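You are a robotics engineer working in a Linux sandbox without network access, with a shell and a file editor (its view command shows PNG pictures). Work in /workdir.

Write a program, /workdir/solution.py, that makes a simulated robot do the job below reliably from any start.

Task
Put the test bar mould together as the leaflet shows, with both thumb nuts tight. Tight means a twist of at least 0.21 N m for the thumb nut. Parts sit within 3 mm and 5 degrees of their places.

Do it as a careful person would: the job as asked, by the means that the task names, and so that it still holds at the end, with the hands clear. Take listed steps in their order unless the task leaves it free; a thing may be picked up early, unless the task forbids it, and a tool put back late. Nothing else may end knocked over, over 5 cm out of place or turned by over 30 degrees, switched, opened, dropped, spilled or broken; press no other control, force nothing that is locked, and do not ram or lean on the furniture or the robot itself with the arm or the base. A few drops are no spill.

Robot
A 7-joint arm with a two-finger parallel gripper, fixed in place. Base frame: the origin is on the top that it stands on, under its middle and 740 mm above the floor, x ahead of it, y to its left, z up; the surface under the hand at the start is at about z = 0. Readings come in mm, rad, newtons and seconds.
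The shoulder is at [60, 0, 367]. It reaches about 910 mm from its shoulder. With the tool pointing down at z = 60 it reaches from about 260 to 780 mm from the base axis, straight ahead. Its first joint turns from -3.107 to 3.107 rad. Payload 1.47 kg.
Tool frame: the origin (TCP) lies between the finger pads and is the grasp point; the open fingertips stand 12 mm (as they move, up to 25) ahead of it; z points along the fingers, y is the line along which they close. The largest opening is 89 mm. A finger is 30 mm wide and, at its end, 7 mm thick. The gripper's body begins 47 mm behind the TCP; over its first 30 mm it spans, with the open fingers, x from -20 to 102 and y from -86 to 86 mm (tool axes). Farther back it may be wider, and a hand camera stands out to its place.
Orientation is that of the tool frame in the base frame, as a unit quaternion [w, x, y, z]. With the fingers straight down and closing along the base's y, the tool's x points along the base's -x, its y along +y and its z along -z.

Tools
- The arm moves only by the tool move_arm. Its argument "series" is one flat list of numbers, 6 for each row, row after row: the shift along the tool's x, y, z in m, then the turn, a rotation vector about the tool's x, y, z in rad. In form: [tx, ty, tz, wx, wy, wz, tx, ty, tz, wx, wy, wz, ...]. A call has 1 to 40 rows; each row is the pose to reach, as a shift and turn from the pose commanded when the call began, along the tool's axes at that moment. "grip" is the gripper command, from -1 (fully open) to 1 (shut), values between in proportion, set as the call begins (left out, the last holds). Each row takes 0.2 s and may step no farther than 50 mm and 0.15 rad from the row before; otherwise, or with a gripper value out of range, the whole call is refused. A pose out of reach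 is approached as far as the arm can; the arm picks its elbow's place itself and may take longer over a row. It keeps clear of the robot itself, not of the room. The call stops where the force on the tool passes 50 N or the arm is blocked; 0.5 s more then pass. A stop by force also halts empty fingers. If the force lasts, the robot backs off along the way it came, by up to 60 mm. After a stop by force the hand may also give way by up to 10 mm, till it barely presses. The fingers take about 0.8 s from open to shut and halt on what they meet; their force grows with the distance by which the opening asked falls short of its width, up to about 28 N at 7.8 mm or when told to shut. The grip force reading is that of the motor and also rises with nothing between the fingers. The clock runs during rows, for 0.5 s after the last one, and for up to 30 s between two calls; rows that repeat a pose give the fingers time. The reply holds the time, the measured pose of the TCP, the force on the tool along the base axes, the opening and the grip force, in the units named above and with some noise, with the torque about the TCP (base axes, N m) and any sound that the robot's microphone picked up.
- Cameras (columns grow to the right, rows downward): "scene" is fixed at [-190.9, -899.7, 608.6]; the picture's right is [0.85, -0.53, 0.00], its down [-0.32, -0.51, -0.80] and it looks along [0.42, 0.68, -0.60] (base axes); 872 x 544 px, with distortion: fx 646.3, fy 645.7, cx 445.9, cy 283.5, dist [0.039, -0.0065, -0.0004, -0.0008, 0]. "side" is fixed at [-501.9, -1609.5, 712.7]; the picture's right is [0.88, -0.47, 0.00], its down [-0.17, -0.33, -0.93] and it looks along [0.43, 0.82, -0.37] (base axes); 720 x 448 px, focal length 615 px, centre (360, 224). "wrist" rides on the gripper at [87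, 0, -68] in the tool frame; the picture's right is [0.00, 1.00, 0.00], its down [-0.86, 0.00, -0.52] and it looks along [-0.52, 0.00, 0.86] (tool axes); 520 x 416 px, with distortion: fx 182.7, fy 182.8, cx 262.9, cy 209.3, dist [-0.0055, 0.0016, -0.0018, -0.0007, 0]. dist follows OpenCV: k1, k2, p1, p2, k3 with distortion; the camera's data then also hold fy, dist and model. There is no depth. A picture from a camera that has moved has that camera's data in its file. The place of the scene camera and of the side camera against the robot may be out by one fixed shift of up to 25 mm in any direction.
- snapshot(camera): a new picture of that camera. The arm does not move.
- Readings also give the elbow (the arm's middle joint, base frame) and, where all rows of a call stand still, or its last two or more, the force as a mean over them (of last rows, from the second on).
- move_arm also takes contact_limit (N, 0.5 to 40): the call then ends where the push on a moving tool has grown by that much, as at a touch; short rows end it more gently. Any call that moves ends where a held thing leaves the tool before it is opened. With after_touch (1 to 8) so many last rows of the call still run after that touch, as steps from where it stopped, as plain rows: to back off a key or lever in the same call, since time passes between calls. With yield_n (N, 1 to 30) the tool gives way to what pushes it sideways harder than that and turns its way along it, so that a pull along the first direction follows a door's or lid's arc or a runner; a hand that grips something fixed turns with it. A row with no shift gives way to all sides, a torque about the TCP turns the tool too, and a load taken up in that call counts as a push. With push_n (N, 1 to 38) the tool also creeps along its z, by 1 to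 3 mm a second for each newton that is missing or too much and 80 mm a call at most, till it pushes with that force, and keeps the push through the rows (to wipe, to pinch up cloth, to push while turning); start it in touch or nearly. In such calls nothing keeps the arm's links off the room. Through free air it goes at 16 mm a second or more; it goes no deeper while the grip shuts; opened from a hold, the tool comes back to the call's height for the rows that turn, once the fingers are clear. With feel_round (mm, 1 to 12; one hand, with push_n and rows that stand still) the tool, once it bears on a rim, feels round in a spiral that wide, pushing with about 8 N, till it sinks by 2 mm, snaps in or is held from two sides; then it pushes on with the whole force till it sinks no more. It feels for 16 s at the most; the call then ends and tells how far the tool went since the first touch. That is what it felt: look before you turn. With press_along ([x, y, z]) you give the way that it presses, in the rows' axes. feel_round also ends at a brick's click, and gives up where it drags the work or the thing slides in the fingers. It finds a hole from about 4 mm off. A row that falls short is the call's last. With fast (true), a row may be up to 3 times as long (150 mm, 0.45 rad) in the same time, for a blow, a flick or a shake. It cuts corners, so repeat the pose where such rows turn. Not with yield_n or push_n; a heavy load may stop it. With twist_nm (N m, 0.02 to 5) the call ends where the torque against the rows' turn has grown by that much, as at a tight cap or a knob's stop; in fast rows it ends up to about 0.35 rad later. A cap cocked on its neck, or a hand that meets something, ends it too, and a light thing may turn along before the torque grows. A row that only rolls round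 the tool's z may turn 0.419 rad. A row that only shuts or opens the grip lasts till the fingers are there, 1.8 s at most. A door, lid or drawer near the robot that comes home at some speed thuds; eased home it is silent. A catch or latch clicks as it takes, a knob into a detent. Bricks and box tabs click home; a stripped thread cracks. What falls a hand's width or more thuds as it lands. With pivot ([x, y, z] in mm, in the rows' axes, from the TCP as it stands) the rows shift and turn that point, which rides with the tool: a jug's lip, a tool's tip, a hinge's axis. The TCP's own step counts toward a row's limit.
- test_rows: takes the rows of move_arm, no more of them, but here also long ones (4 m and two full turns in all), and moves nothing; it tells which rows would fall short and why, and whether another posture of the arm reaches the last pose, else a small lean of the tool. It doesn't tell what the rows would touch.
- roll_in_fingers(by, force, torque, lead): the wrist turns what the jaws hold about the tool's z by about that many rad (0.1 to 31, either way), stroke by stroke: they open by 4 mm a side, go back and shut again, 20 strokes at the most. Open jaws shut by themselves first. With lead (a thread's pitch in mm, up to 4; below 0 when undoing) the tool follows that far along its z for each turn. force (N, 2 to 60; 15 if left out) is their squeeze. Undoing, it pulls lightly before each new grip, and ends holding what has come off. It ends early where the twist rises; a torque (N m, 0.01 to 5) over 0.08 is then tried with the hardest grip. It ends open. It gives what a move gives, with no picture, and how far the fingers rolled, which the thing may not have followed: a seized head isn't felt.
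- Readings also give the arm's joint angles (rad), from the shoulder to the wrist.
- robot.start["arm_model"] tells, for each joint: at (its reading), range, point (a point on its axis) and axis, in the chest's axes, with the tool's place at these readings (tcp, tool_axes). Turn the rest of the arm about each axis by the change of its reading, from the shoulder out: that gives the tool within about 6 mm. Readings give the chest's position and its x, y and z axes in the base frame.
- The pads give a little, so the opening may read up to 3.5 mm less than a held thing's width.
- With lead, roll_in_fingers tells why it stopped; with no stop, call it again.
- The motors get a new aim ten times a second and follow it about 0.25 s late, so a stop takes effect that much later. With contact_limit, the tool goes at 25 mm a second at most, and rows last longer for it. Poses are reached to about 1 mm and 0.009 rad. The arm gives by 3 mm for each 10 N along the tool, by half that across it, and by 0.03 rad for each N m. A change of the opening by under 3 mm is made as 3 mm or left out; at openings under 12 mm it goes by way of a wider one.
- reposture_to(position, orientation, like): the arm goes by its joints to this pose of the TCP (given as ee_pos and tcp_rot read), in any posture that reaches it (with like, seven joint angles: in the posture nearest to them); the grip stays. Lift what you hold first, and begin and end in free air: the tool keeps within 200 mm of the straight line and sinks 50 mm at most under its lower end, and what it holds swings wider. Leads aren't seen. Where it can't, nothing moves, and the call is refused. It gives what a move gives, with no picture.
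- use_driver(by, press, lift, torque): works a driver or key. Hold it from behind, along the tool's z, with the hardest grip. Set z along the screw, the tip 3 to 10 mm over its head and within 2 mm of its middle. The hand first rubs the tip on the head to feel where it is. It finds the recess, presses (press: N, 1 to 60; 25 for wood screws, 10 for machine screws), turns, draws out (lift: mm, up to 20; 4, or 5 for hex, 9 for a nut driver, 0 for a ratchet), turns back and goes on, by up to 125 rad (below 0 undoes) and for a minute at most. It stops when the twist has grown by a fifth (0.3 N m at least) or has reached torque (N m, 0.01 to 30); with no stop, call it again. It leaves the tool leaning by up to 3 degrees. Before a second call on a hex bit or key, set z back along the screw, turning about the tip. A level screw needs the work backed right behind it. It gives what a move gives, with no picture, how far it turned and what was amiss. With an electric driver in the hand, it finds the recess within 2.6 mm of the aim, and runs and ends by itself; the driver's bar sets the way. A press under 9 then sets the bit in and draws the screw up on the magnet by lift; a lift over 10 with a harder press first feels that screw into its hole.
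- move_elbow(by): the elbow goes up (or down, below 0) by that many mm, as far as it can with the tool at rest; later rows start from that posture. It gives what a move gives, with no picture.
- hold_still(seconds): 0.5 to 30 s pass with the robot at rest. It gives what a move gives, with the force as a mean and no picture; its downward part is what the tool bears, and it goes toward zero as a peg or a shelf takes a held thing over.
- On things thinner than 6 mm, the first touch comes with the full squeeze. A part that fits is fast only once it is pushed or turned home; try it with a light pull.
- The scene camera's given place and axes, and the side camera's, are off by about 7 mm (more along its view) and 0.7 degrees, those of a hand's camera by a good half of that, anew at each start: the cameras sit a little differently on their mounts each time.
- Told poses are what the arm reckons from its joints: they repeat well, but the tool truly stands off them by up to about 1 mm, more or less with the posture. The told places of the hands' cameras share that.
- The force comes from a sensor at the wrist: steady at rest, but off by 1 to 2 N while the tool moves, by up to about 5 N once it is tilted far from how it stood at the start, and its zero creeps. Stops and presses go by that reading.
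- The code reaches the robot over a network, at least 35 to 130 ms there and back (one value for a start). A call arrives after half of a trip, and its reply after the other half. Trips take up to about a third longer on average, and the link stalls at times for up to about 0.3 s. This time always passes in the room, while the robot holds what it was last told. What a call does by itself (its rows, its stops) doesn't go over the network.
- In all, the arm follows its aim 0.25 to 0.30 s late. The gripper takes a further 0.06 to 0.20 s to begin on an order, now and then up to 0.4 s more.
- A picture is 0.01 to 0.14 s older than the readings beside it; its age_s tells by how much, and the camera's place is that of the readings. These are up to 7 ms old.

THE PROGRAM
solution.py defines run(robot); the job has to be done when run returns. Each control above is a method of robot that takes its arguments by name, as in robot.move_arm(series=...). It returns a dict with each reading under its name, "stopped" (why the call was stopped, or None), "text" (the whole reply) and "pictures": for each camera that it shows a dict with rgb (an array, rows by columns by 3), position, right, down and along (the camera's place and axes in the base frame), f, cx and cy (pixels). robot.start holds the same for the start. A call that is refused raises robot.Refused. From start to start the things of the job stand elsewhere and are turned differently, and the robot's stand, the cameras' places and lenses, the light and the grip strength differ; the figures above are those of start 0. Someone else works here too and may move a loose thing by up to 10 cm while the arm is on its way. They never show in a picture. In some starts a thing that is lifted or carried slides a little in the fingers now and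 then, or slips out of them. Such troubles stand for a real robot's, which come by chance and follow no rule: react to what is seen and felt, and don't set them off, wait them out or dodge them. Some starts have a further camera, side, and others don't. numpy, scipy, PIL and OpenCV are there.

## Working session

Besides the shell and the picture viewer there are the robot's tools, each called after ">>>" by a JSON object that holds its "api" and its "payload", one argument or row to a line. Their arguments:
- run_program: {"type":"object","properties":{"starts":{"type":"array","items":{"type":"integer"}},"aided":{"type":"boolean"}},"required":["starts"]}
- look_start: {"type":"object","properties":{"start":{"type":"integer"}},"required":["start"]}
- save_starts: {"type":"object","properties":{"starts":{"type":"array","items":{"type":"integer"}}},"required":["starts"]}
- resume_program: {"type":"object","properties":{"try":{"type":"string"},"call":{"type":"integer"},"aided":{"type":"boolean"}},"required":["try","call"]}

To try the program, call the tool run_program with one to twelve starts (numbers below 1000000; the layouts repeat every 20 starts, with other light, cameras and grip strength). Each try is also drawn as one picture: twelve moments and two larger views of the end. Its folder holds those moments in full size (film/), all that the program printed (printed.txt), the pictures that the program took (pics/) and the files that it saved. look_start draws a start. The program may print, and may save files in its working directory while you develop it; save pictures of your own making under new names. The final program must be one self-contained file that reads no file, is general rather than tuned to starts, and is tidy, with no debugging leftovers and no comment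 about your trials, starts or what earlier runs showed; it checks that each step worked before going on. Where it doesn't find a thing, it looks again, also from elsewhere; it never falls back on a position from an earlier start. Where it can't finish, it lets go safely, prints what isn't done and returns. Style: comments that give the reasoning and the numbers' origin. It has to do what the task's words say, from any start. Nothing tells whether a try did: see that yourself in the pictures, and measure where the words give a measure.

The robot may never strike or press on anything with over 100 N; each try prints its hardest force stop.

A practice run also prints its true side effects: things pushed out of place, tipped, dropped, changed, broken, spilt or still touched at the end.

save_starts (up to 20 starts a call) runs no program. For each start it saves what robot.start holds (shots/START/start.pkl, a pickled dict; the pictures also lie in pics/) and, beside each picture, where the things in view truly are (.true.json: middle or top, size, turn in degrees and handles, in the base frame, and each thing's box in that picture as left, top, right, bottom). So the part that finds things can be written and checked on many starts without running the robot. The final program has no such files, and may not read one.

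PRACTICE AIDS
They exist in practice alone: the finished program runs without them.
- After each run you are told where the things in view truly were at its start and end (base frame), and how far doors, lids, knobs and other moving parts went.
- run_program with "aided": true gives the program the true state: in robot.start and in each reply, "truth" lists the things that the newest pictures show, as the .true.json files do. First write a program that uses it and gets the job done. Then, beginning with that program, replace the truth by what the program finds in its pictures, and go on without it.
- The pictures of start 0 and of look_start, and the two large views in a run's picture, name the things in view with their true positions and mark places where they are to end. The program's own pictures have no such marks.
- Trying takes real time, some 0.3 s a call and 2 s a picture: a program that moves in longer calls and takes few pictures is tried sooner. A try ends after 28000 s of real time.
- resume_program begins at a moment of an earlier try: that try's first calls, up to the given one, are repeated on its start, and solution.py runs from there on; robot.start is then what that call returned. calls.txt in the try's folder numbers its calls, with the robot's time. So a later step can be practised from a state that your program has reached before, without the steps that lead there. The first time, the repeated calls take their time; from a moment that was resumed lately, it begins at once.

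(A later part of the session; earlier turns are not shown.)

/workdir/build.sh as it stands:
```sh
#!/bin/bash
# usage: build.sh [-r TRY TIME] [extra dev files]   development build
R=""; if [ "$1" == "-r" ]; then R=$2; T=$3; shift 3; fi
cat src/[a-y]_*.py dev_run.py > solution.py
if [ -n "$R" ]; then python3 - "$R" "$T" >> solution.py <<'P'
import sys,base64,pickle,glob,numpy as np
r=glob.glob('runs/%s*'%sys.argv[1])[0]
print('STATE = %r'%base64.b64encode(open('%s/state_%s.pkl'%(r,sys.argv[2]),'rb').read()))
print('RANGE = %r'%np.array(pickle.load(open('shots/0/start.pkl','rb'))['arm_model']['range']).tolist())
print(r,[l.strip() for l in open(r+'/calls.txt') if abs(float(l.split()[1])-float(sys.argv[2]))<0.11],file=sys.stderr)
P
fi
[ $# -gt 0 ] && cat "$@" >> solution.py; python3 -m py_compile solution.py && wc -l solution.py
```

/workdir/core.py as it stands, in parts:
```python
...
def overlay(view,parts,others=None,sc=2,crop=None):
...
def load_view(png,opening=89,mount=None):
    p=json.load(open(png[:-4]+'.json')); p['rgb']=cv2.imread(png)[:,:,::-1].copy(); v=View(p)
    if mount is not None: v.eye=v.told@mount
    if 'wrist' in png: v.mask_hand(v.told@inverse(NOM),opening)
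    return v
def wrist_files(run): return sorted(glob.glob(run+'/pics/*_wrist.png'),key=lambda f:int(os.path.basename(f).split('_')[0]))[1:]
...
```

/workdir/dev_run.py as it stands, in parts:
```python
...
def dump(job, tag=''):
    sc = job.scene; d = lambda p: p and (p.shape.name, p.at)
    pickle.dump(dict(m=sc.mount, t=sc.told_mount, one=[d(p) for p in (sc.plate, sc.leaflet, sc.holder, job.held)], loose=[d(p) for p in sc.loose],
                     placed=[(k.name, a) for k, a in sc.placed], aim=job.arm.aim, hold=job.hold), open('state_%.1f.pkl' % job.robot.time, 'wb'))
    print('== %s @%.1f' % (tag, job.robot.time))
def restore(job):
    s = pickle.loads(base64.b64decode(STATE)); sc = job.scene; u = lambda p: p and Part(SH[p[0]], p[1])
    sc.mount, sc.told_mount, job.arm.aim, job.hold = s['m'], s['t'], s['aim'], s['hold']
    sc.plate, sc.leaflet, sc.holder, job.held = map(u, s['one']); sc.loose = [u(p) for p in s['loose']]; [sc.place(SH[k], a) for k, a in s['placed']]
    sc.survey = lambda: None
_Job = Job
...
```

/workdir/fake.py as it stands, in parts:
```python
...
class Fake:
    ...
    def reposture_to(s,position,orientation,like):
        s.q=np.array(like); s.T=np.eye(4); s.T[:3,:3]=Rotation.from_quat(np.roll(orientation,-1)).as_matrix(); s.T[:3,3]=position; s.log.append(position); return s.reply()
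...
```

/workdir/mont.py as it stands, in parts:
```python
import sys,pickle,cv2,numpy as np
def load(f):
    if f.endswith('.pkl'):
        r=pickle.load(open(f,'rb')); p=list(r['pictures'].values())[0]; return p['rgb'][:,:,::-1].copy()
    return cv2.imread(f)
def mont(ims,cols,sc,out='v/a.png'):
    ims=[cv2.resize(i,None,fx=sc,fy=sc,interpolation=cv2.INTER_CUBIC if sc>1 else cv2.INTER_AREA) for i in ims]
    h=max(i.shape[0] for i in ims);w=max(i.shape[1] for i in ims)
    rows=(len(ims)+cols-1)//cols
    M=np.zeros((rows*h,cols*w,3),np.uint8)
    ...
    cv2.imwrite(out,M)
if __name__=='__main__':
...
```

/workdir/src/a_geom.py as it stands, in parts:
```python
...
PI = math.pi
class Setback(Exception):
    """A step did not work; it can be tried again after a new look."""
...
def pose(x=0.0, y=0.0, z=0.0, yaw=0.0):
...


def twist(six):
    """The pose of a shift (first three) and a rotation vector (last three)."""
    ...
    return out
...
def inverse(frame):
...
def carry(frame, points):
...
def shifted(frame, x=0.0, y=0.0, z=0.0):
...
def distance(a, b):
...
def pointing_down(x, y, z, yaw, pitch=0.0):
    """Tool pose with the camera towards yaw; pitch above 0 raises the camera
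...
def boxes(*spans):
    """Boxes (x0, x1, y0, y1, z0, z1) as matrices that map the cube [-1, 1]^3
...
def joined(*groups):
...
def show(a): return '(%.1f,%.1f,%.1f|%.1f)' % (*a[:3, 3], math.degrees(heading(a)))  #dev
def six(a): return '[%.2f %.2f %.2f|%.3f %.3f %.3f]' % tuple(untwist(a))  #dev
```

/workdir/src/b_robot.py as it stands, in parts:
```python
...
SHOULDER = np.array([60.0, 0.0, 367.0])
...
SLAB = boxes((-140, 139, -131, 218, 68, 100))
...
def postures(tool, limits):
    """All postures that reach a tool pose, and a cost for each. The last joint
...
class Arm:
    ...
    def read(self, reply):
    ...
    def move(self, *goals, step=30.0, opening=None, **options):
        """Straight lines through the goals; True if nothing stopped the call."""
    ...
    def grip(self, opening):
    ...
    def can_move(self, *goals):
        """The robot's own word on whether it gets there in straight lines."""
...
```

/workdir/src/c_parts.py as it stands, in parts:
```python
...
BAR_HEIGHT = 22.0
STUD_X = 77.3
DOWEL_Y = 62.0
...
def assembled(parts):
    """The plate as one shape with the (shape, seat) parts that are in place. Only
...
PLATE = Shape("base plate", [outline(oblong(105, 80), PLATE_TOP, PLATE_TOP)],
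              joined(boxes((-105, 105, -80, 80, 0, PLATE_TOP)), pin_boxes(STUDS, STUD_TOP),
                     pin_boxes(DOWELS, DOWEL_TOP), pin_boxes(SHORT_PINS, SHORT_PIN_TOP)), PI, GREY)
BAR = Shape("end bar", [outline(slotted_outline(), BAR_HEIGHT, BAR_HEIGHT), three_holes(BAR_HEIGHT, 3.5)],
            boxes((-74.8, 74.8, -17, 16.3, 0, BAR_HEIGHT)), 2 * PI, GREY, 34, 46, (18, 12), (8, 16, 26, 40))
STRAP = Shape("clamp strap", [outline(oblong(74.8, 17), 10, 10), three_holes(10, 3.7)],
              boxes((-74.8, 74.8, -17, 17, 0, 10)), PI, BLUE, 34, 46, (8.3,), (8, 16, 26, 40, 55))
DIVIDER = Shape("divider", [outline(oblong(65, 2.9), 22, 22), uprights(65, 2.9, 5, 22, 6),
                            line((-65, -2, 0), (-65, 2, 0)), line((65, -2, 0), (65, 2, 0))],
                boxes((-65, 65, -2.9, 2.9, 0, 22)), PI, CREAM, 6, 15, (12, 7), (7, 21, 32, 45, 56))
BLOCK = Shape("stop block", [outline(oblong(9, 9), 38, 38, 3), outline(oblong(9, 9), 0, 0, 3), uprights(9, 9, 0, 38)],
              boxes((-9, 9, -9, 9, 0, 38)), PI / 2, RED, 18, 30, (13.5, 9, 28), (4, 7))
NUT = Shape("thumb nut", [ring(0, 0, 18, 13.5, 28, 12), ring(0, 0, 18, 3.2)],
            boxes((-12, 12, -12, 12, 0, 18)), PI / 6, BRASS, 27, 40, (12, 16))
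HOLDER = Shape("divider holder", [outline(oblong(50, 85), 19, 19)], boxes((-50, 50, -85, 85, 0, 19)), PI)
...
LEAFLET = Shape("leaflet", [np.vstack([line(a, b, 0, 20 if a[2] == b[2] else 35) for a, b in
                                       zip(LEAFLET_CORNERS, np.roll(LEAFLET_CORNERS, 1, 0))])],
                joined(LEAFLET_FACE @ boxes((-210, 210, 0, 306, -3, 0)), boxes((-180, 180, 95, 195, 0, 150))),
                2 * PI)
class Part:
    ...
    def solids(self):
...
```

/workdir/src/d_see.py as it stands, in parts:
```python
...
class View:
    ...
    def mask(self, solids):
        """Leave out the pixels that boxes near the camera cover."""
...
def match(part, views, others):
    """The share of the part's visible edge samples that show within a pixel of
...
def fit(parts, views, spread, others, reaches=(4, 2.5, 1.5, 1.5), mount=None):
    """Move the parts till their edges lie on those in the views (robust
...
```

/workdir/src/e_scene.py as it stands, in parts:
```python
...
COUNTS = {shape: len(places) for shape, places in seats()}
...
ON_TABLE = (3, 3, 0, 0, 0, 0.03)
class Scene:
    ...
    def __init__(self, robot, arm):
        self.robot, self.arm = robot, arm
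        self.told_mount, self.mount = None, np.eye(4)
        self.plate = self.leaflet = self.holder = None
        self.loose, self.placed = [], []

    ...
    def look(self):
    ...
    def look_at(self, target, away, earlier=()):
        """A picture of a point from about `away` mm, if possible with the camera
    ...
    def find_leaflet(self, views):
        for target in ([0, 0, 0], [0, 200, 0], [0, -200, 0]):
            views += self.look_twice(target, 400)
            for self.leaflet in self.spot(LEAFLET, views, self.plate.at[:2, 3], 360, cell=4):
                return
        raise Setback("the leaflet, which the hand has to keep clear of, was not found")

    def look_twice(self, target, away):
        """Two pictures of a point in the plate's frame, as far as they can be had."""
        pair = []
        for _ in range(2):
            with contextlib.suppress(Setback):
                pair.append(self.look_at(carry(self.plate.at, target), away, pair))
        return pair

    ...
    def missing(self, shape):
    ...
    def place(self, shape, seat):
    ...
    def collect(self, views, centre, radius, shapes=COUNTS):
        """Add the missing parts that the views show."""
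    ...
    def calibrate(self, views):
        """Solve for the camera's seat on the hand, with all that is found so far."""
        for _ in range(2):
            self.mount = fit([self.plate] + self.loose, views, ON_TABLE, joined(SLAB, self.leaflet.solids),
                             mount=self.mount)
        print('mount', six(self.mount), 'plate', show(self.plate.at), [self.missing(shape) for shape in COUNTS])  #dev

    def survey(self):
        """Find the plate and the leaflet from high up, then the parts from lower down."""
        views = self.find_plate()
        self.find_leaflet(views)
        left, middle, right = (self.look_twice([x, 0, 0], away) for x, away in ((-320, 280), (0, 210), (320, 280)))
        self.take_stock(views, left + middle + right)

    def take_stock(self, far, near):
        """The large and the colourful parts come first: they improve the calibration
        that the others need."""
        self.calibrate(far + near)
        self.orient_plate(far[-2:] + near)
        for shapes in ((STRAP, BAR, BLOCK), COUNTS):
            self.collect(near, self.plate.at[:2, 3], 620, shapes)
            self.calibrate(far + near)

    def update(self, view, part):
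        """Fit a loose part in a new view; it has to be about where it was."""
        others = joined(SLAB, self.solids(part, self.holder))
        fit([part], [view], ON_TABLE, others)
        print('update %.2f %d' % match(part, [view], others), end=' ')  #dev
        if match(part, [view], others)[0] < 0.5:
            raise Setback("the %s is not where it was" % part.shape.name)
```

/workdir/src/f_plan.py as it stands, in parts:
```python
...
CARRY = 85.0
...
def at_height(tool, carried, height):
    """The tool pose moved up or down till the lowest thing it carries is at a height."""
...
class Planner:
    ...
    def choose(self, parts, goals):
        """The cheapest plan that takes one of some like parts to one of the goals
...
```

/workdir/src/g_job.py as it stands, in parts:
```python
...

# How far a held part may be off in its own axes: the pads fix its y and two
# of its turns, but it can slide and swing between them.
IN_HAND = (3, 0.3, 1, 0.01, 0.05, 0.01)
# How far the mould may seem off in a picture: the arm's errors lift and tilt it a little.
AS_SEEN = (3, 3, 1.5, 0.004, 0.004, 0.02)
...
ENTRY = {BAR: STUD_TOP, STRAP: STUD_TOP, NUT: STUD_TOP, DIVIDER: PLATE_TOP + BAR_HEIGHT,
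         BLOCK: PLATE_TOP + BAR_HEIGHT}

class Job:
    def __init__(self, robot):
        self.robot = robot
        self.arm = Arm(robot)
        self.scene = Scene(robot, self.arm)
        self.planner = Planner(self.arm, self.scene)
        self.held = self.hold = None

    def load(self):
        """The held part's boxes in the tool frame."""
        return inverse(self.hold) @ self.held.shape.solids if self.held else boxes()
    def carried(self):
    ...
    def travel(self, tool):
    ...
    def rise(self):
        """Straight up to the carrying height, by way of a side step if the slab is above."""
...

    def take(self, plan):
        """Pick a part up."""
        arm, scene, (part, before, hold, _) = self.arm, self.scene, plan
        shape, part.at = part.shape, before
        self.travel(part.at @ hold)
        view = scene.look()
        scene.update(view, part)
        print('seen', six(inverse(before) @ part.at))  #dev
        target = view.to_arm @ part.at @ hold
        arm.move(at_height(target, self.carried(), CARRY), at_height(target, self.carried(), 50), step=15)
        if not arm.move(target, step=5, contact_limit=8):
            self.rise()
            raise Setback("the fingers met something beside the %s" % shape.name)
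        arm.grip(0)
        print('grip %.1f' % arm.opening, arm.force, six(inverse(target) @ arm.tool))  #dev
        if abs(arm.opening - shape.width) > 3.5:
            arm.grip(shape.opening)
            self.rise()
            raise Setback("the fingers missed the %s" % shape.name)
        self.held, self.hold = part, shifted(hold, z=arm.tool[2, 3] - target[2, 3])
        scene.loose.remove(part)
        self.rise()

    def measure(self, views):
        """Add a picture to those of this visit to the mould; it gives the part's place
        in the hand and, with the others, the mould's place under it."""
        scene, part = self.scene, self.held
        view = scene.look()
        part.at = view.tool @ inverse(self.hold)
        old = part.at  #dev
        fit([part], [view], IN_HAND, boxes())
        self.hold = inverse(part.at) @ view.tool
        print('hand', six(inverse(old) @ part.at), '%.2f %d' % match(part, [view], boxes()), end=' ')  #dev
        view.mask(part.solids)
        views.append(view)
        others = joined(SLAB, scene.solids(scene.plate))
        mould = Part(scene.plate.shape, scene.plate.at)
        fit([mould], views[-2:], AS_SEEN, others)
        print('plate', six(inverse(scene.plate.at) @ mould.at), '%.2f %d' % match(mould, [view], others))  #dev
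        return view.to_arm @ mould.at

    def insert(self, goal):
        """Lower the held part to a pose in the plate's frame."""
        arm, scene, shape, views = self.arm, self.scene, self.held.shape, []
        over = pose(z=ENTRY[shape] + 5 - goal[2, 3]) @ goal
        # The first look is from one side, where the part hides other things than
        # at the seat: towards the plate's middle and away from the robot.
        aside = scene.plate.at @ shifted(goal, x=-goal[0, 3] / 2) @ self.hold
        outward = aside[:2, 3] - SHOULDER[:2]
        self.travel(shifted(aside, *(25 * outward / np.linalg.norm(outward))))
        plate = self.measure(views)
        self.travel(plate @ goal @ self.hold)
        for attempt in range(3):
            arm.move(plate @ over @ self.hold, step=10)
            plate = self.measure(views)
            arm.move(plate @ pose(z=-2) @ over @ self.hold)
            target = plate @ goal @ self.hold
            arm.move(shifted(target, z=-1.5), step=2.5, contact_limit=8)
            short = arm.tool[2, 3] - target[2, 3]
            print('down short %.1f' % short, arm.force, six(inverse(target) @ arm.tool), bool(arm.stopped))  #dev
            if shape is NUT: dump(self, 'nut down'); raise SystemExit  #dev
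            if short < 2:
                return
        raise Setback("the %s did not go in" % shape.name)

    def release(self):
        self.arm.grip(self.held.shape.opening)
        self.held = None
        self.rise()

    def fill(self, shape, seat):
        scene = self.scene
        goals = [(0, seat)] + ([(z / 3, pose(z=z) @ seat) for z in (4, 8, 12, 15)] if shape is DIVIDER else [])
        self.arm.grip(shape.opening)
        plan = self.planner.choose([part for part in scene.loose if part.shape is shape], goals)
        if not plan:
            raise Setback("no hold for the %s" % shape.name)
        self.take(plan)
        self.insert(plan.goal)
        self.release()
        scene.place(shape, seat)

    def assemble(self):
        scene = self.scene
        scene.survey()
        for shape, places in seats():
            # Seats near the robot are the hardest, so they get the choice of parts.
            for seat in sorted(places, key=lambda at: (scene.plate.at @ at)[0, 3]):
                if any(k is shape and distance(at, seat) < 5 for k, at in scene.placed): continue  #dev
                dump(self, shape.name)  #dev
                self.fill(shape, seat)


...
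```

```bash
cd /workdir && cat > t12.py <<'E'
from core import *
import mont
run='runs/013_start7'; st=pickle.load(open(run+'/state_94.2.pkl','rb')); F=wrist_files(run); ims=[]
SH = {s.name: s for s in (PLATE, BAR, STRAP, DIVIDER, BLOCK, NUT, HOLDER, LEAFLET)}
hold=pointing_down(0,0,0,0)@twist([14.32,0,-30.38,0,.15,0]); V=[];B=[]
for f in F[15:17]:
    v=load_view(f,34,st['m']); bar=Part(BAR,v.tool@inverse(hold))
    fit([bar],[v],IN_HAND,boxes()); V.append(v);B.append(bar)
pl=Part(assembled([(SH[k],a) for k,a in st['placed']]),st['one'][0][1])
o=[overlay(v,[b],sc=3) for v,b in zip(V,B)]
for v,b in zip(V,B): v.mask(b.solids)
fit([pl],V,AS_SEEN,SLAB)
ims=[overlay(v,[pl],sc=3)[250:1050,200:1560] for v in V]
mont.mont(ims,1,1.1)
E
python3 t12.py
```

```text
(no output)
```

View /workdir/v/a.png

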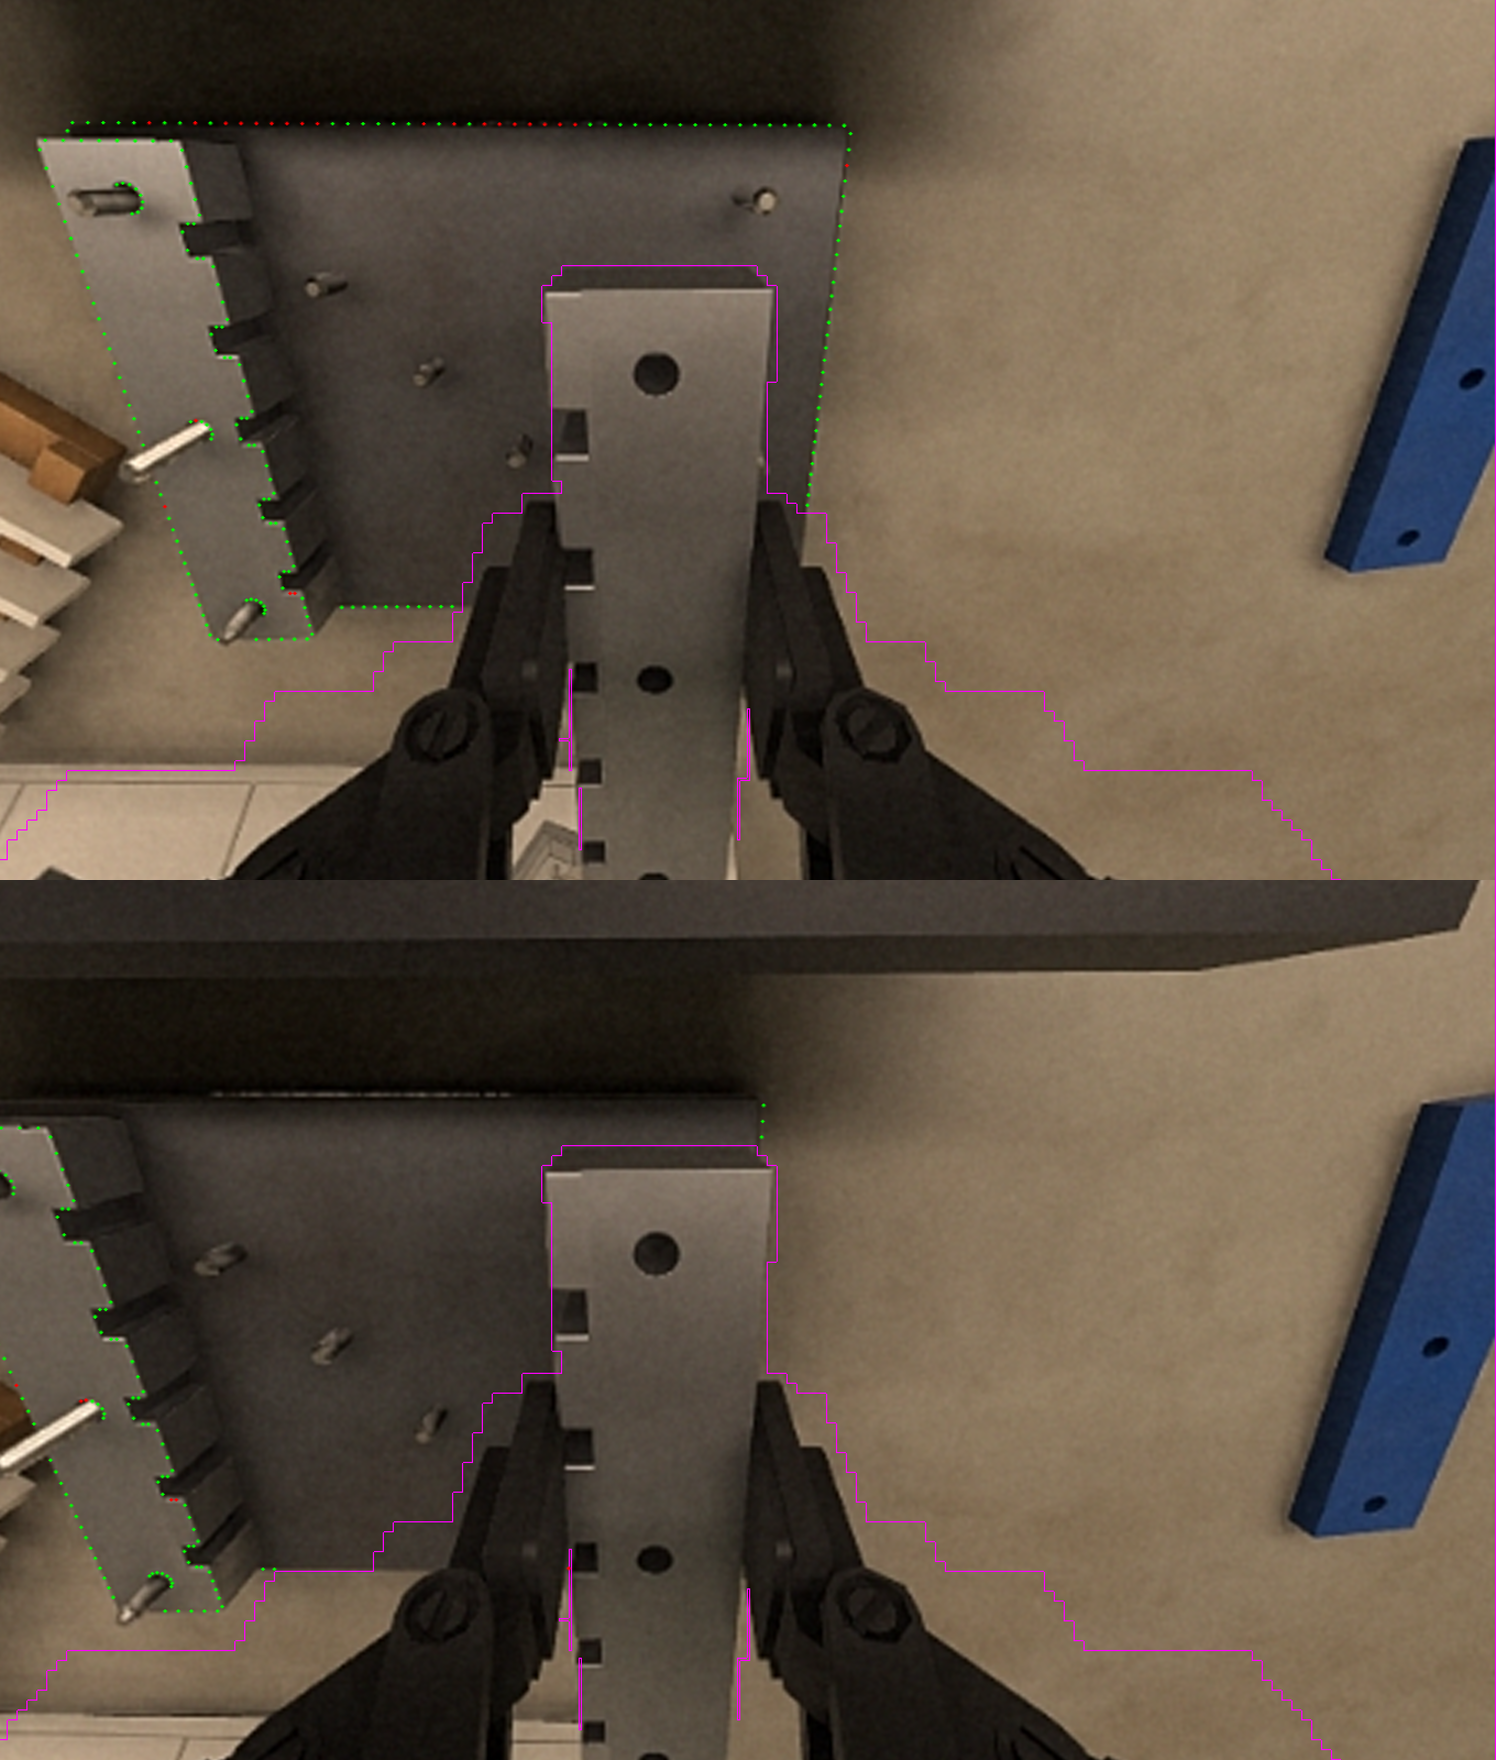

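```bash
cd /workdir && python3 - <<'E'
s=open('src/c_parts.py').read()
s=s.replace("STUD_X = 77.3","STUD_X = 77.0")
open('src/c_parts.py','w').write(s)

s=open('src/e_scene.py').read()
s=s[:s.index("    def update(")]+'''    def confirm(self, view, target):
        """Fit a loose part and its neighbours in a new view. Those that should show
        but don't are taken off the list, to be searched for."""
        near = [part for part in self.loose if distance(part.at, target.at) < 200]
        for part in near:
            others, before = joined(SLAB, self.solids(part, self.holder)), part.at
            fit([part], [view], ON_TABLE, others)
            share, count = match(part, [view], others)
            if part is target: print('confirm %.2f %d' % (share, count), six(inverse(before) @ part.at), len(near))  #dev
            if part is not target:
                part.at = before
            if share < 0.6 and part is target or share < 0.3 and count > len(part.shape.sketch) / 2:
                print('lost', part.shape.name, show(before), '%.2f %d' % (share, count))  #dev
                self.loose.remove(part)
                self.last_seen = before[:3, 3]
        if any(part not in self.loose for part in near):
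            raise Setback("a part is no longer where it was")

    def search(self):
        """Look for missing parts round the place where one was last seen, then all over."""
        places = [(self.last_seen, 220, 170)] + [(carry(self.plate.at, [x, 0, 0]), 300, 320) for x in (0, -350, 350)]
        for centre, away, radius in places:
            if any(self.missing(shape) for shape in COUNTS):
                self.collect(self.look_twice(centre * [1, 1, 0], away), centre[:2], radius)
                print('search', centre.round(), [self.missing(shape) for shape in COUNTS], show(self.loose[-1].at) if self.loose else '')  #dev
'''
s=s.replace('''        """Two pictures of a point in the plate's frame, as far as they can be had."""''','''        """Two pictures of a point, as far as they can be had."""''')
s=s.replace("self.look_at(carry(self.plate.at, target), away, pair)","self.look_at(target, away, pair)")
s=s.replace("views += self.look_twice(target, 400)","views += self.look_twice(carry(self.plate.at, target), 400)")
s=s.replace('''        left, middle, right = (self.look_twice([x, 0, 0], away) for x, away in ((-320, 280), (0, 210), (320, 280)))
        self.take_stock(views, left + middle + right)
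''','''        self.take_stock(views, [view for x, away in ((-320, 280), (0, 210), (320, 280))
                                for view in self.look_twice(carry(self.plate.at, [x, 0, 0]), away)])
        self.last_seen = self.plate.at[:3, 3]
''')
s=s.replace("self.plate = self.leaflet = self.holder = None","self.plate = self.leaflet = self.holder = self.last_seen = None")
s=s.replace("        print('mount', six(self.mount), 'plate', show(self.plate.at), [self.missing(shape) for shape in COUNTS])  #dev\n","")
s=s.replace("""            self.calibrate(far + near)

""","""            self.calibrate(far + near)
        print('mount', six(self.mount), 'plate', show(self.plate.at), [self.missing(shape) for shape in COUNTS])  #dev

""")
open('src/e_scene.py','w').write(s)

s=open('src/g_job.py').read()
a=s.index("    def take("); b=s.index("    def measure(")
s=s[:a]+'''    def take(self, plan):
        """Pick a part up. It is looked at from above and again between the open
        fingers, since someone may move it while the hand is on its way."""
        arm, scene, (part, start, hold, _) = self.arm, self.scene, plan
        shape, part.at = part.shape, start
        self.travel(start @ hold)
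        view = scene.look()
        scene.confirm(view, part)
        if distance(start @ hold, part.at @ hold) > 5:
            raise Setback("the %s lies differently than planned for" % shape.name)
        target = view.to_arm @ part.at @ hold
        arm.move(at_height(target, self.carried(), CARRY), at_height(target, self.carried(), 50), step=15)
        if not arm.move(target, step=5, contact_limit=6):
            raise Setback("the fingers met something at the %s" % shape.name)
        view = scene.look()
        scene.confirm(view, part)
        held_at = inverse(part.at) @ view.tool
        if np.abs(held_at[:2, 3] - hold[:2, 3]).max() > 3:
            raise Setback("the %s has shifted" % shape.name)
        arm.grip(0)
        print('grip %.1f' % arm.opening, arm.force, six(inverse(hold) @ held_at))  #dev
        if abs(arm.opening - shape.width) > 3.5:
            arm.grip(shape.opening)
            raise Setback("the fingers missed the %s" % shape.name)
        # Closing centres the part and squares it to the pads.
        self.held, self.hold = part, shifted(hold, *(held_at[:3, 3] - hold[:3, 3]) * [1, 0, 1])
        scene.loose.remove(part)
        self.rise()

'''+s[b:]
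a=s.index("    def insert("); b=s.index("    def release(")
s=s[:a]+'''    def insert(self, goal):
        """Lower the held part to a pose in the plate's frame."""
        arm, scene, shape, views = self.arm, self.scene, self.held.shape, []
        over = pose(z=ENTRY[shape] + 5 - goal[2, 3]) @ goal
        # The first look is from over the plate's middle, where edges show on both
        # sides, and a little farther from the robot, where the arm has more room.
        aside = scene.plate.at @ shifted(goal, x=-goal[0, 3]) @ self.hold
        outward = aside[:2, 3] - SHOULDER[:2]
        self.travel(shifted(aside, *(25 * outward / np.linalg.norm(outward))))
        plate = self.measure(views)
        self.travel(plate @ goal @ self.hold)
        for nudge in NUDGES:
            arm.move(plate @ over @ self.hold, step=10)
            plate = self.measure(views)
            arm.move(plate @ pose(z=-2) @ over @ nudge @ self.hold)
            target = plate @ goal @ nudge @ self.hold
            arm.move(shifted(target, z=-1.5), step=2, contact_limit=5)
            short = arm.tool[2, 3] - target[2, 3]
            print('down short %.1f' % short, arm.force, six(inverse(plate @ goal) @ arm.tool @ inverse(self.hold)), bool(arm.stopped))  #dev
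            if shape is NUT: dump(self, 'nut down'); raise SystemExit  #dev
            if short < 4:
                return
        raise Setback("the %s did not go in" % shape.name)

'''+s[b:]
s=s.replace("        fit([mould], views[-2:], AS_SEEN, others)","        fit([mould], [views[0], view][:len(views)], AS_SEEN, others)")
a=s.index("    def fill("); b=s.index("    def assemble(")
s=s[:a]+'''    def fill(self, shape, seat):
        scene = self.scene
        goals = [(0, seat)] + ([(z / 3, pose(z=z) @ seat) for z in (4, 8, 12, 15)] if shape is DIVIDER else [])
        for _ in range(5):
            try:
                scene.search()
                self.arm.grip(shape.opening)
                plan = self.planner.choose([part for part in scene.loose if part.shape is shape], goals)
                if not plan:
                    raise SystemExit  #dev
                self.take(plan)
                self.insert(plan.goal)
                self.release()
                scene.place(shape, seat)
                return
            except Setback as trouble:
                print("Trying again:", trouble)
                if self.held: raise  #dev
                self.rise()
        raise Setback("a %s could not be put in" % shape.name)

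'''+s[b:]
s=s.replace('''# How far a held part may be off in its own axes: the pads fix its y and two
# of its turns, but it can slide and swing between them.
IN_HAND = (3, 0.3, 1, 0.01, 0.05, 0.01)''','''# How far a held part may seem off in its own axes: the camera's place is good to
# about 1 mm, and the part can slide and swing between the pads.
IN_HAND = (2, 1.5, 1, 0.002, 0.03, 0.003)''')
s=s.replace('''

class Job:''','''# Chamfers catch an error of a good millimetre. If a part does not go in, it is
# tried that much to each side, turned a little, and then twice as far out.
NUDGES = ([pose(), pose()] + [pose(1.2 * math.sin(a), 1.2 * math.cos(a)) for a in (0, PI, PI / 2, -PI / 2)]
          + [pose(yaw=0.018), pose(yaw=-0.018)]
          + [pose(2.2 * math.sin(a), 2.2 * math.cos(a)) for a in np.arange(8) * 3 * PI / 4])


class Job:''',1)
open('src/g_job.py','w').write(s)
s=open('dev_run.py').read()
s=s.replace("    sc.survey = lambda: None","    sc.survey = lambda: None; sc.last_seen = sc.plate.at[:3, 3]")
open('dev_run.py','w').write(s)
E
./build.sh
```

```text
1249 solution.py
```

>>> {"api": "run_program", "payload": {
  "starts": [0,7],
  "aided": true
}}

```text
start 0: the program ran to its end; ended at 272 s after 266 calls; force stops 0; side effects: none; picture: runs/014_start0/film.png
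truly, at the start (base frame, mm): slotted end bar middle [190.0, -66.0, 11.0], turned -88.0 degrees; clamp strap middle [366.0, 59.0, 5.0], turned -90.0 degrees; slotted end bar middle [243.0, -5.0, 11.0], turned -89.0 degrees; clamp strap middle [321.0, 147.0, 5.0], turned -98.0 degrees; divider strip middle [261.0, -468.0, 23.0], turned -82.0 degrees; divider strip middle [293.0, -463.0, 23.0], turned -82.0 degrees; divider strip middle [325.0, -459.0, 23.0], turned -82.0 degrees; divider strip middle [356.0, -454.0, 23.0], turned -82.0 degrees; divider strip middle [388.0, -450.0, 23.0], turned -82.0 degrees; stop block middle [199.0, -500.0, 19.0], turned -119.0 degrees; stop block middle [139.0, -530.0, 19.0], turned -117.0 degrees; stop block middle [241.0, -569.0, 19.0], turned -57.0 degrees; thumb nut middle [195.0, -652.0, 9.0], turned -110.0 degrees; thumb nut middle [356.0, -587.0, 9.0], turned -82.0 degrees; mould base plate middle [240.0, -250.0, 33.0], turned -90.0 degrees; divider holder middle [325.0, -459.0, 10.0], turned -82.0 degrees
truly, at the end (base frame, mm): slotted end bar middle [190.0, -66.0, 11.0], turned -88.0 degrees; clamp strap middle [366.0, 59.0, 5.0], turned -90.0 degrees; slotted end bar middle [241.0, -173.0, 29.0], turned 90.0 degrees; clamp strap middle [321.0, 147.0, 5.0], turned -98.0 degrees; divider strip middle [261.0, -468.0, 23.0], turned -82.0 degrees; divider strip middle [293.0, -463.0, 23.0], turned -82.0 degrees; divider strip middle [325.0, -459.0, 23.0], turned -82.0 degrees; divider strip middle [356.0, -454.0, 23.0], turned -82.0 degrees; divider strip middle [388.0, -450.0, 23.0], turned -82.0 degrees; stop block middle [199.0, -500.0, 19.0], turned -119.0 degrees; stop block middle [139.0, -530.0, 19.0],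 turned -117.0 degrees; stop block middle [241.0, -569.0, 19.0], turned -57.0 degrees; thumb nut middle [195.0, -652.0, 9.0], turned -110.0 degrees; thumb nut middle [356.0, -587.0, 9.0], turned -82.0 degrees; mould base plate middle [240.0, -250.0, 33.0], turned -90.0 degrees; leaflet middle [569.0, -322.0, 133.0], turned -93.0 degrees
08.] [-2.  -0.2  1.3  2.9 -2.6 -0.3  1.9]
REF [192. -67. 108.] [-2.1 -0.5  1.3  3.  -2.1 -0.5  1.2]
REF [192. -67. 108.] [-2.  -0.2  1.3  2.9 -2.6 -0.3  1.9]
REF [192. -67. 108.] [-2.1 -0.5  1.3  3.  -2.1 -0.5  1.2]
REF [192. -67. 108.] [-2.  -0.2  1.3  2.9 -2.6 -0.3  1.9]
REF [192. -67. 108.] [-2.1 -0.5  1.3  3.  -2.1 -0.5  1.2]
REF [192. -67. 108.] [-2.  -0.2  1.3  2.9 -2.6 -0.3  1.9]
REF [192. -67. 108.] [-2.1 -0.5  1.3  3.  -2.1 -0.5  1.2]
REF [192. -67. 108.] [-2.  -0.2  1.3  2.9 -2.6 -0.3  1.9]
REF [192. -67. 108.] [-2.1 -0.5  1.3  3.  -2.1 -0.5  1.2]
REF [192. -67. 108.] [-2.  -0.2  1.3  2.9 -2.6 -0.3  1.9]
REF [192. -67. 178.] [-1.8 -0.7  0.9  2.9 -2.4 -0.8  1.6]
REF [192. -67. 108.] [-2.1 -0.4  1.3  3.  -2.1 -0.5  1.3]
REF [192. -67. 108.] [-2.  -0.1  1.3  2.9 -2.7 -0.3  2. ]
REF [191. -67. 202.] [-1.4 -0.5  0.6  2.8 -2.7 -0.8  2. ]
REF [192. -67. 108.] [-2.1 -0.4  1.3  3.  -2.2 -0.5  1.3]
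REF [192. -67. 108.] [-2.  -0.1  1.3  2.9 -2.7 -0.3  2. ]
REF [191. -67. 202.] [-1.4 -0.5  0.6  2.8 -2.7 -0.8  2. ]
REF [192. -67. 178.] [-1.7 -0.6  0.9  2.9 -2.4 -0.8  1.6]
REF [192. -67. 108.] [-2.1 -0.4  1.3  3.  -2.1 -0.5  1.3]
REF [192. -67. 108.] [-2.  -0.1  1.3  2.9 -2.7 -0.3  2. ]
REF [191. -67. 202.] [-1.4 -0.5  0.6  2.8 -2.7 -0.8  2. ]
REF [192. -67. 178.] [-1.7 -0.6  0.9  2.9 -2.4 -0.8  1.6]
REF [192. -67. 108.] [-2.1 -0.4  1.3  3.  -2.1 -0.5  1.3]
REF [192. -67. 108.] [-2.  -0.1  1.3  2.9 -2.7 -0.3  2. ]
REF [192. -67. 108.] [-2.1 -0.5  1.3  3.  -2.1 -0.5  1.2]
REF [192. -67. 108.] [-2.  -0.2  1.3  2.9 -2.6 -0.3  1.9]
REF [192. -67. 108.] [-2.1 -0.4  1.3  3.  -2.1 -0.5  1.2]
REF [192. -67. 108.] [-2.  -0.2  1.3  2.9 -2.7 -0.3  1.9]
REF [192. -67. 108.] [-2.1 -0.5  1.3  3.  -2.1 -0.5  1.2]
REF [192. -67. 108.] [-2.  -0.2  1.3  2.9 -2.6 -0.3  1.9]
REF [192. -67. 108.] [-2.1 -0.5  1.3  3.  -2.1 -0.5  1.2]
REF [192. -67. 108.] [-2.  -0.2  1.3  2.9 -2.6 -0.3  1.9]
REF [192. -67. 108.] [-2.1 -0.5  1.3  3.  -2.1 -0.5  1.2]
REF [192. -67. 108.] [-2.  -0.2  1.3  2.9 -2.6 -0.3  1.9]
REF [192. -67. 108.] [-2.1 -0.4  1.3  3.  -2.1 -0.5  1.2]
REF [192. -67. 108.] [-2.  -0.2  1.3  2.9 -2.7 -0.3  1.9]
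REF [192. -67. 108.] [-2.1 -0.5  1.3  3.  -2.1 -0.5  1.2]
REF [192. -67. 108.] [-2.  -0.2  1.3  2.9 -2.6 -0.3  1.9]
REF [192. -67. 108.] [-2.1 -0.5  1.3  3.  -2.1 -0.5  1.2]
REF [192. -67. 108.] [-2.  -0.2  1.3  2.9 -2.6 -0.3  1.9]
joints [-2.34 -0.67  1.34  2.04 -2.46 -1.34  1.87]
Trying again: no clear way to [192. -67. 108.]
Not done: a end bar could not be put in

start 7: the program ran to its end; ended at 179 s after 125 calls; force stops 0; side effects: mould divider1 is still touched; picture: runs/014_start7/film.png
truly, at the start (base frame, mm): slotted end bar middle [201.0, 229.0, 11.0], turned -85.0 degrees; clamp strap middle [236.0, 371.0, 5.0], turned -82.0 degrees; slotted end bar middle [204.0, 306.0, 11.0], turned -86.0 degrees; clamp strap middle [165.0, 439.0, 5.0], turned -96.0 degrees; divider strip middle [247.0, -137.0, 23.0], turned -130.0 degrees; divider strip middle [272.0, -157.0, 23.0], turned -130.0 degrees; divider strip middle [296.0, -178.0, 23.0], turned -130.0 degrees; divider strip middle [321.0, -198.0, 23.0], turned -130.0 degrees; divider strip middle [345.0, -219.0, 23.0], turned -130.0 degrees; stop block middle [134.0, -262.0, 19.0], turned -124.0 degrees; stop block middle [121.0, -318.0, 19.0], turned -93.0 degrees; stop block middle [187.0, -319.0, 19.0], turned -94.0 degrees; thumb nut middle [107.0, -372.0, 9.0], turned -114.0 degrees; thumb nut middle [224.0, -405.0, 9.0], turned -64.0 degrees; leaflet middle [514.0, -75.0, 133.0], turned -91.0 degrees; divider holder middle [296.0, -178.0, 10.0], turned -130.0 degrees
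truly, at the end (base frame, mm): slotted end bar middle [240.0, 127.0, 29.0], turned 90.0 degrees; clamp strap middle [236.0, 371.0, 5.0], turned -82.0 degrees; slotted end bar middle [239.0, -27.0, 29.0], turned -90.0 degrees; clamp strap middle [165.0, 439.0, 5.0], turned -96.0 degrees; divider strip middle [247.0, -137.0, 23.0], turned -130.0 degrees; divider strip middle [293.0, -173.0, 227.0], turned -130.0 degrees; divider strip middle [296.0, -178.0, 23.0], turned -130.0 degrees; divider strip middle [321.0, -198.0, 23.0], turned -130.0 degrees; divider strip middle [345.0, -219.0, 23.0], turned -130.0 degrees; stop block middle [134.0, -262.0, 19.0], turned -124.0 degrees; stop block middle [121.0, -318.0, 19.0], turned -93.0 degrees; stop block middle [187.0, -319.0, 19.0], turned -94.0 degrees; thumb nut middle [107.0, -372.0, 9.0], turned -114.0 degrees; thumb nut middle [224.0, -405.0, 9.0], turned -64.0 degrees; divider holder middle [296.0, -178.0, 10.0], turned -130.0 degrees; leaflet middle [514.0, -75.0, 133.0], turned -91.0 degrees
.55 48.94|-0.004 0.002 -0.004] True
hand [0.06 -0.02 0.03|-0.000 -0.000 -0.000] 0.97 119 plate [-0.69 0.03 0.00|-0.001 0.001 0.002] 0.94 107
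down short 1.8 [ 0.2 -0.8 -3. ] [-0.18 -1.32 1.74|-0.004 -0.003 -0.005] True
== end bar @108.0
plan 1.1 (200.9,230.5,-0.0|4.7) [14.32 0.00 -30.38|0.000 0.150 0.000] (-77.0,0.0,18.0|-90.0) 0
confirm 1.00 143 [-0.48 -0.72 0.00|-0.000 0.000 0.001] 2
confirm 0.75 149 [-0.85 -0.46 0.00|0.000 0.000 -0.002] 2
grip 34.0 [-0.3 -0.7  2.1] [0.31 -1.01 0.14|0.000 0.004 0.000]
hand [1.17 -0.30 1.66|-0.000 0.005 -0.000] 0.91 108 plate [-0.07 -0.68 1.13|0.001 -0.001 -0.003] 0.91 218
hand [0.16 -0.00 0.15|-0.000 -0.002 0.000] 0.87 108 plate [-0.05 -0.74 1.12|0.001 -0.002 -0.003] 0.94 130
down short 0.9 [ 0.2 -0.7 -2.8] [0.33 -0.23 0.87|0.001 0.001 0.003] True
== divider @138.6
plan 8.1 (271.7,-156.9,11.5|50.1) [0.00 0.00 -39.67|0.000 0.000 0.000] (0.0,-52.0,33.0|180.0) 0
confirm 1.00 77 [0.24 -0.19 0.00|-0.000 -0.000 0.000] 7
confirm 0.94 77 [-0.36 0.05 0.00|0.000 0.000 -0.004] 7
grip 6.0 [ 0.1 -0.1  0.2] [0.42 -0.60 0.13|-0.002 -0.001 -0.005]
REF [212.  61. 125.] [-1.2 -0.4  1.3  2.9 -2.3 -0.5  0.8]
REF [212.  61. 125.] [-1.  -0.1  1.2  2.8 -2.8 -0.4  1.5]
REF [301.  97. 150.] [-1.9 -0.2  2.2  2.5 -2.8 -0.6  1.6]
REF [212.  61. 125.] [-1.2 -0.4  1.3  2.9 -2.3 -0.5  0.8]
REF [212.  61. 125.] [-1.  -0.1  1.2  2.8 -2.8 -0.4  1.5]
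REF [301.  97. 150.] [-1.9 -0.2  2.2  2.5 -2.8 -0.6  1.6]
REF [301.  97. 150.] [-1.9 -0.2  2.2  2.5 -2.8 -0.6  1.6]
REF [212.  61. 125.] [-1.2 -0.4  1.3  2.9 -2.3 -0.5  0.8]
REF [212.  61. 125.] [-0.9 -0.1  1.2  2.8 -2.8 -0.4  1.5]
REF [212.  61. 125.] [-1.2 -0.4  1.3  2.9 -2.3 -0.5  0.8]
REF [212.  61. 125.] [-0.9 -0.1  1.2  2.8 -2.8 -0.4  1.5]
REF [212.  61. 125.] [-1.2 -0.4  1.3  2.9 -2.3 -0.5  0.8]
REF [212.  61. 125.] [-1.  -0.1  1.2  2.8 -2.8 -0.4  1.5]
REF [212.  61. 125.] [-1.2 -0.4  1.3  2.9 -2.3 -0.5  0.8]
REF [212.  61. 125.] [-0.9 -0.1  1.2  2.8 -2.8 -0.4  1.5]
REF [212.  61. 125.] [-1.2 -0.4  1.3  2.9 -2.3 -0.5  0.8]
REF [212.  61. 125.] [-0.9 -0.1  1.2  2.8 -2.8 -0.4  1.5]
REF [212.  61. 195.] [-0.4 -0.4  0.6  2.8 -2.8 -0.7  1.4]
REF [212.  61. 125.] [-1.2 -0.4  1.3  2.9 -2.3 -0.5  0.8]
REF [212.  61. 125.] [-1.  -0.1  1.2  2.8 -2.8 -0.4  1.5]
REF [212.  61. 195.] [-0.4 -0.4  0.6  2.8 -2.8 -0.7  1.4]
REF [212.  61. 125.] [ 1.8 -0.2 -1.2  2.9  2.6 -0.4  2.7]
joints [-0.23 -0.59 -0.41  2.75 -0.27  0.96 -1.29]
Trying again: no clear way to [212.  61. 125.]
Not done: no clear way to [212.  61. 125.]
```

```bash
cd /workdir && cat > dev_x.py <<'E'

def run(robot):
    job=Job(robot); arm=job.arm; sc=job.scene; np.set_printoptions(precision=2,suppress=True,linewidth=200)
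    arm.grip(15)
    def rep(g,like=None):
        turn=np.roll(Rotation.from_matrix(g[:3,:3]).as_quat(),1); k={} if like is None else dict(like=like.tolist())
        try: arm.read(robot.reposture_to(position=g[:3,3].tolist(),orientation=turn.tolist(),**k)); arm.aim=g; return True
        except robot.Refused as e: return False
    def best(g): q,c=postures(g,arm.limits); return q[c.argmin()]
    def home(g):
        for z in (0,100,200):
            if rep(shifted(g,z=z),best(shifted(g,z=z))): break
            arm.move(shifted(g,z=z+50))
        else: print('not home')
        arm.move(g)
    arm.move(shifted(arm.aim,z=50))
    for (x,y,z,yaw) in [(188,50,125,PI/2),(188,50,125,-PI/2),(192,-67,108,0),(214,-50,125,PI/2),(241,-6,110,0)]:
        g=pointing_down(x,y,z,yaw); o=pointing_down(340,y,z,yaw); home(o); print('GOAL',x,y,z,round(yaw,1),'best',best(g),'from',arm.joints)
        ok=arm.can_move(g); print(' test',ok,'' if ok else arm.text[:330])
        r=arm.move(g,step=15); print(' move',r,arm.tool[:3,3],arm.joints,(arm.stopped or '')[:100])
        r=arm.move(o,step=15); print(' back',r,arm.tool[:3,3],arm.joints)
        home(o); r=rep(g); print(' free reposture',r,arm.joints)
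        if r: arm.move(o,step=15); print(' back',arm.joints)
E
./build.sh -r 014_start7 138.6 dev_x.py
```

```text
1274 solution.pyruns/014_start7 ['76 138.6 s move_arm']
```

>>> {"api": "resume_program", "payload": {
  "try": "014_start7",
  "call": 76
}}

```text
start 7: the program ran to its end; ended at 244 s after 47 calls; force stops 0; side effects: none; picture: runs/015_start7/film.png
truly, at the start (base frame, mm): slotted end bar middle [201.0, 229.0, 11.0], turned -85.0 degrees; clamp strap middle [236.0, 371.0, 5.0], turned -82.0 degrees; slotted end bar middle [204.0, 306.0, 11.0], turned -86.0 degrees; clamp strap middle [165.0, 439.0, 5.0], turned -96.0 degrees; divider strip middle [247.0, -137.0, 23.0], turned -130.0 degrees; divider strip middle [272.0, -157.0, 23.0], turned -130.0 degrees; divider strip middle [296.0, -178.0, 23.0], turned -130.0 degrees; divider strip middle [321.0, -198.0, 23.0], turned -130.0 degrees; divider strip middle [345.0, -219.0, 23.0], turned -130.0 degrees; stop block middle [134.0, -262.0, 19.0], turned -124.0 degrees; stop block middle [121.0, -318.0, 19.0], turned -93.0 degrees; stop block middle [187.0, -319.0, 19.0], turned -94.0 degrees; thumb nut middle [107.0, -372.0, 9.0], turned -114.0 degrees; thumb nut middle [224.0, -405.0, 9.0], turned -64.0 degrees; leaflet middle [514.0, -75.0, 133.0], turned -91.0 degrees; divider holder middle [296.0, -178.0, 10.0], turned -130.0 degrees
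truly, at the end (base frame, mm): slotted end bar middle [240.0, 127.0, 29.0], turned 90.0 degrees; clamp strap middle [236.0, 371.0, 5.0], turned -82.0 degrees; slotted end bar middle [239.0, -27.0, 29.0], turned -90.0 degrees; clamp strap middle [165.0, 439.0, 5.0], turned -96.0 degrees; divider strip middle [247.0, -137.0, 23.0], turned -130.0 degrees; divider strip middle [272.0, -157.0, 23.0], turned -130.0 degrees; divider strip middle [296.0, -178.0, 23.0], turned -130.0 degrees; divider strip middle [321.0, -198.0, 23.0], turned -130.0 degrees; divider strip middle [345.0, -219.0, 23.0], turned -130.0 degrees; stop block middle [134.0, -262.0, 19.0], turned -124.0 degrees; stop block middle [121.0, -318.0, 19.0], turned -93.0 degrees; stop block middle [187.0, -319.0, 19.0], turned -94.0 degrees; thumb nut middle [107.0, -372.0, 9.0], turned -114.0 degrees; thumb nut middle [224.0, -405.0, 9.0], turned -64.0 degrees; mould base plate middle [240.0, 50.0, 33.0], turned -90.0 degrees; leaflet middle [514.0, -75.0, 133.0], turned -91.0 degrees
 2.91  0.    0.37 -1.4 ]
 test False would fall short: row 1 (row 1: joint 4 at its end (1 is at the shoulder); short by 48.0 mm and 0.0 rad; another posture of the arm reaches the last pose)
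 move True [236.5  50.2 125.4] [ 0.99 -0.99 -1.26  3.15 -1.26  0.99 -0.58] 
 back True [389.   49.7 124.6] [ 1.66 -0.82 -1.65  2.63 -1.2   0.9  -0.59]
 free reposture True [ 2.19  0.35 -2.15  2.97 -2.44 -0.46  0.94]
 back [ 1.11  0.51 -1.17  2.46 -2.31 -0.65  0.84]
GOAL 188 50 125 -1.6 best [-0.62 -0.2   0.8   2.92 -2.76 -0.39 -1.75] from [ 0.18 -0.13  0.    2.91  0.01  0.36  1.74]
 test False would fall short: row 1 (row 1: joint 4 at its end (1 is at the shoulder); short by 48.0 mm and 0.0 rad; another posture of the arm reaches the last pose)
 move True [235.2  50.8 125.1] [ 0.99 -1.03 -1.28  3.16 -1.29  1.02  2.58] 
 back True [387.8  50.2 124.8] [ 1.65 -0.87 -1.64  2.64 -1.23  0.94  2.58]
 free reposture True [ 1.35 -0.2  -0.8   2.92  2.77 -0.39 -0.66]
 back [ 2.52 -0.41 -2.15  2.43  2.5  -0.58 -0.69]
GOAL 192 -67 108 0 best [ 1.2  -0.44 -1.29  3.01  2.09 -0.5  -2.21] from [-0.08 -0.04 -0.16  2.9  -0.04  0.28 -0.2 ]
 test False would fall short: row 1 (row 1: the arm would meet the robot's body; short by 49.0 mm and 0.0 rad; another posture of the arm reaches the last pose)
 move True [229.1 -66.6 107.6] [ 0.34 -0.75 -1.28  3.16 -1.29  0.74  0.36] 
 back True [377.6 -66.6 108. ] [ 1.4  -0.52 -1.78  2.69 -1.04  0.6   0.54]
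 free reposture True [ 1.18 -0.39 -1.28  3.    2.16 -0.45 -2.28]
 back [ 1.94 -0.66 -1.91  2.49  2.08 -0.72 -2.25]
GOAL 214 -50 125 1.6 best [-1.93 -0.51  1.27  2.94 -2.17 -0.6  -0.01] from [-0.15 -0.13 -0.02  2.91 -0.01  0.36 -1.74]
 test False would fall short: row 1 (row 1: joint 4 at its end (1 is at the shoulder); short by 21.0 mm and 0.0 rad; another posture of the arm reaches the last pose)
 move True [235.1 -49.5 124.8] [ 0.44 -1.05 -1.29  3.16 -1.3   1.04 -1.12] 
 back True [361.  -49.9 124.9] [ 1.23 -0.84 -1.58  2.73 -1.23  0.91 -0.89]
 free reposture True [ 1.59  0.12 -2.04  2.82 -2.85 -0.39  0.85]
 back [ 0.66  0.43 -1.04  2.44 -2.45 -0.59  0.63]
GOAL 241 -6 110 0 best [ 0.99  0.13 -1.16  2.76 -2.77 -0.35  2.63] from [ 0.01 -0.07 -0.03  2.92 -0.01  0.28 -0.02]
 test True 
 move True [240.9  -5.7 109.8] [ 0.69 -0.82 -1.3   3.16 -1.31  0.81  0.7 ] 
 back True [340.5  -5.6 109.9] [ 1.32 -0.64 -1.61  2.82 -1.19  0.69  0.8 ]
 free reposture True [ 0.71 -0.86 -1.34  3.15 -1.35  0.86  0.72]
 back [ 1.32 -0.72 -1.61  2.81 -1.25  0.77  0.83]
```

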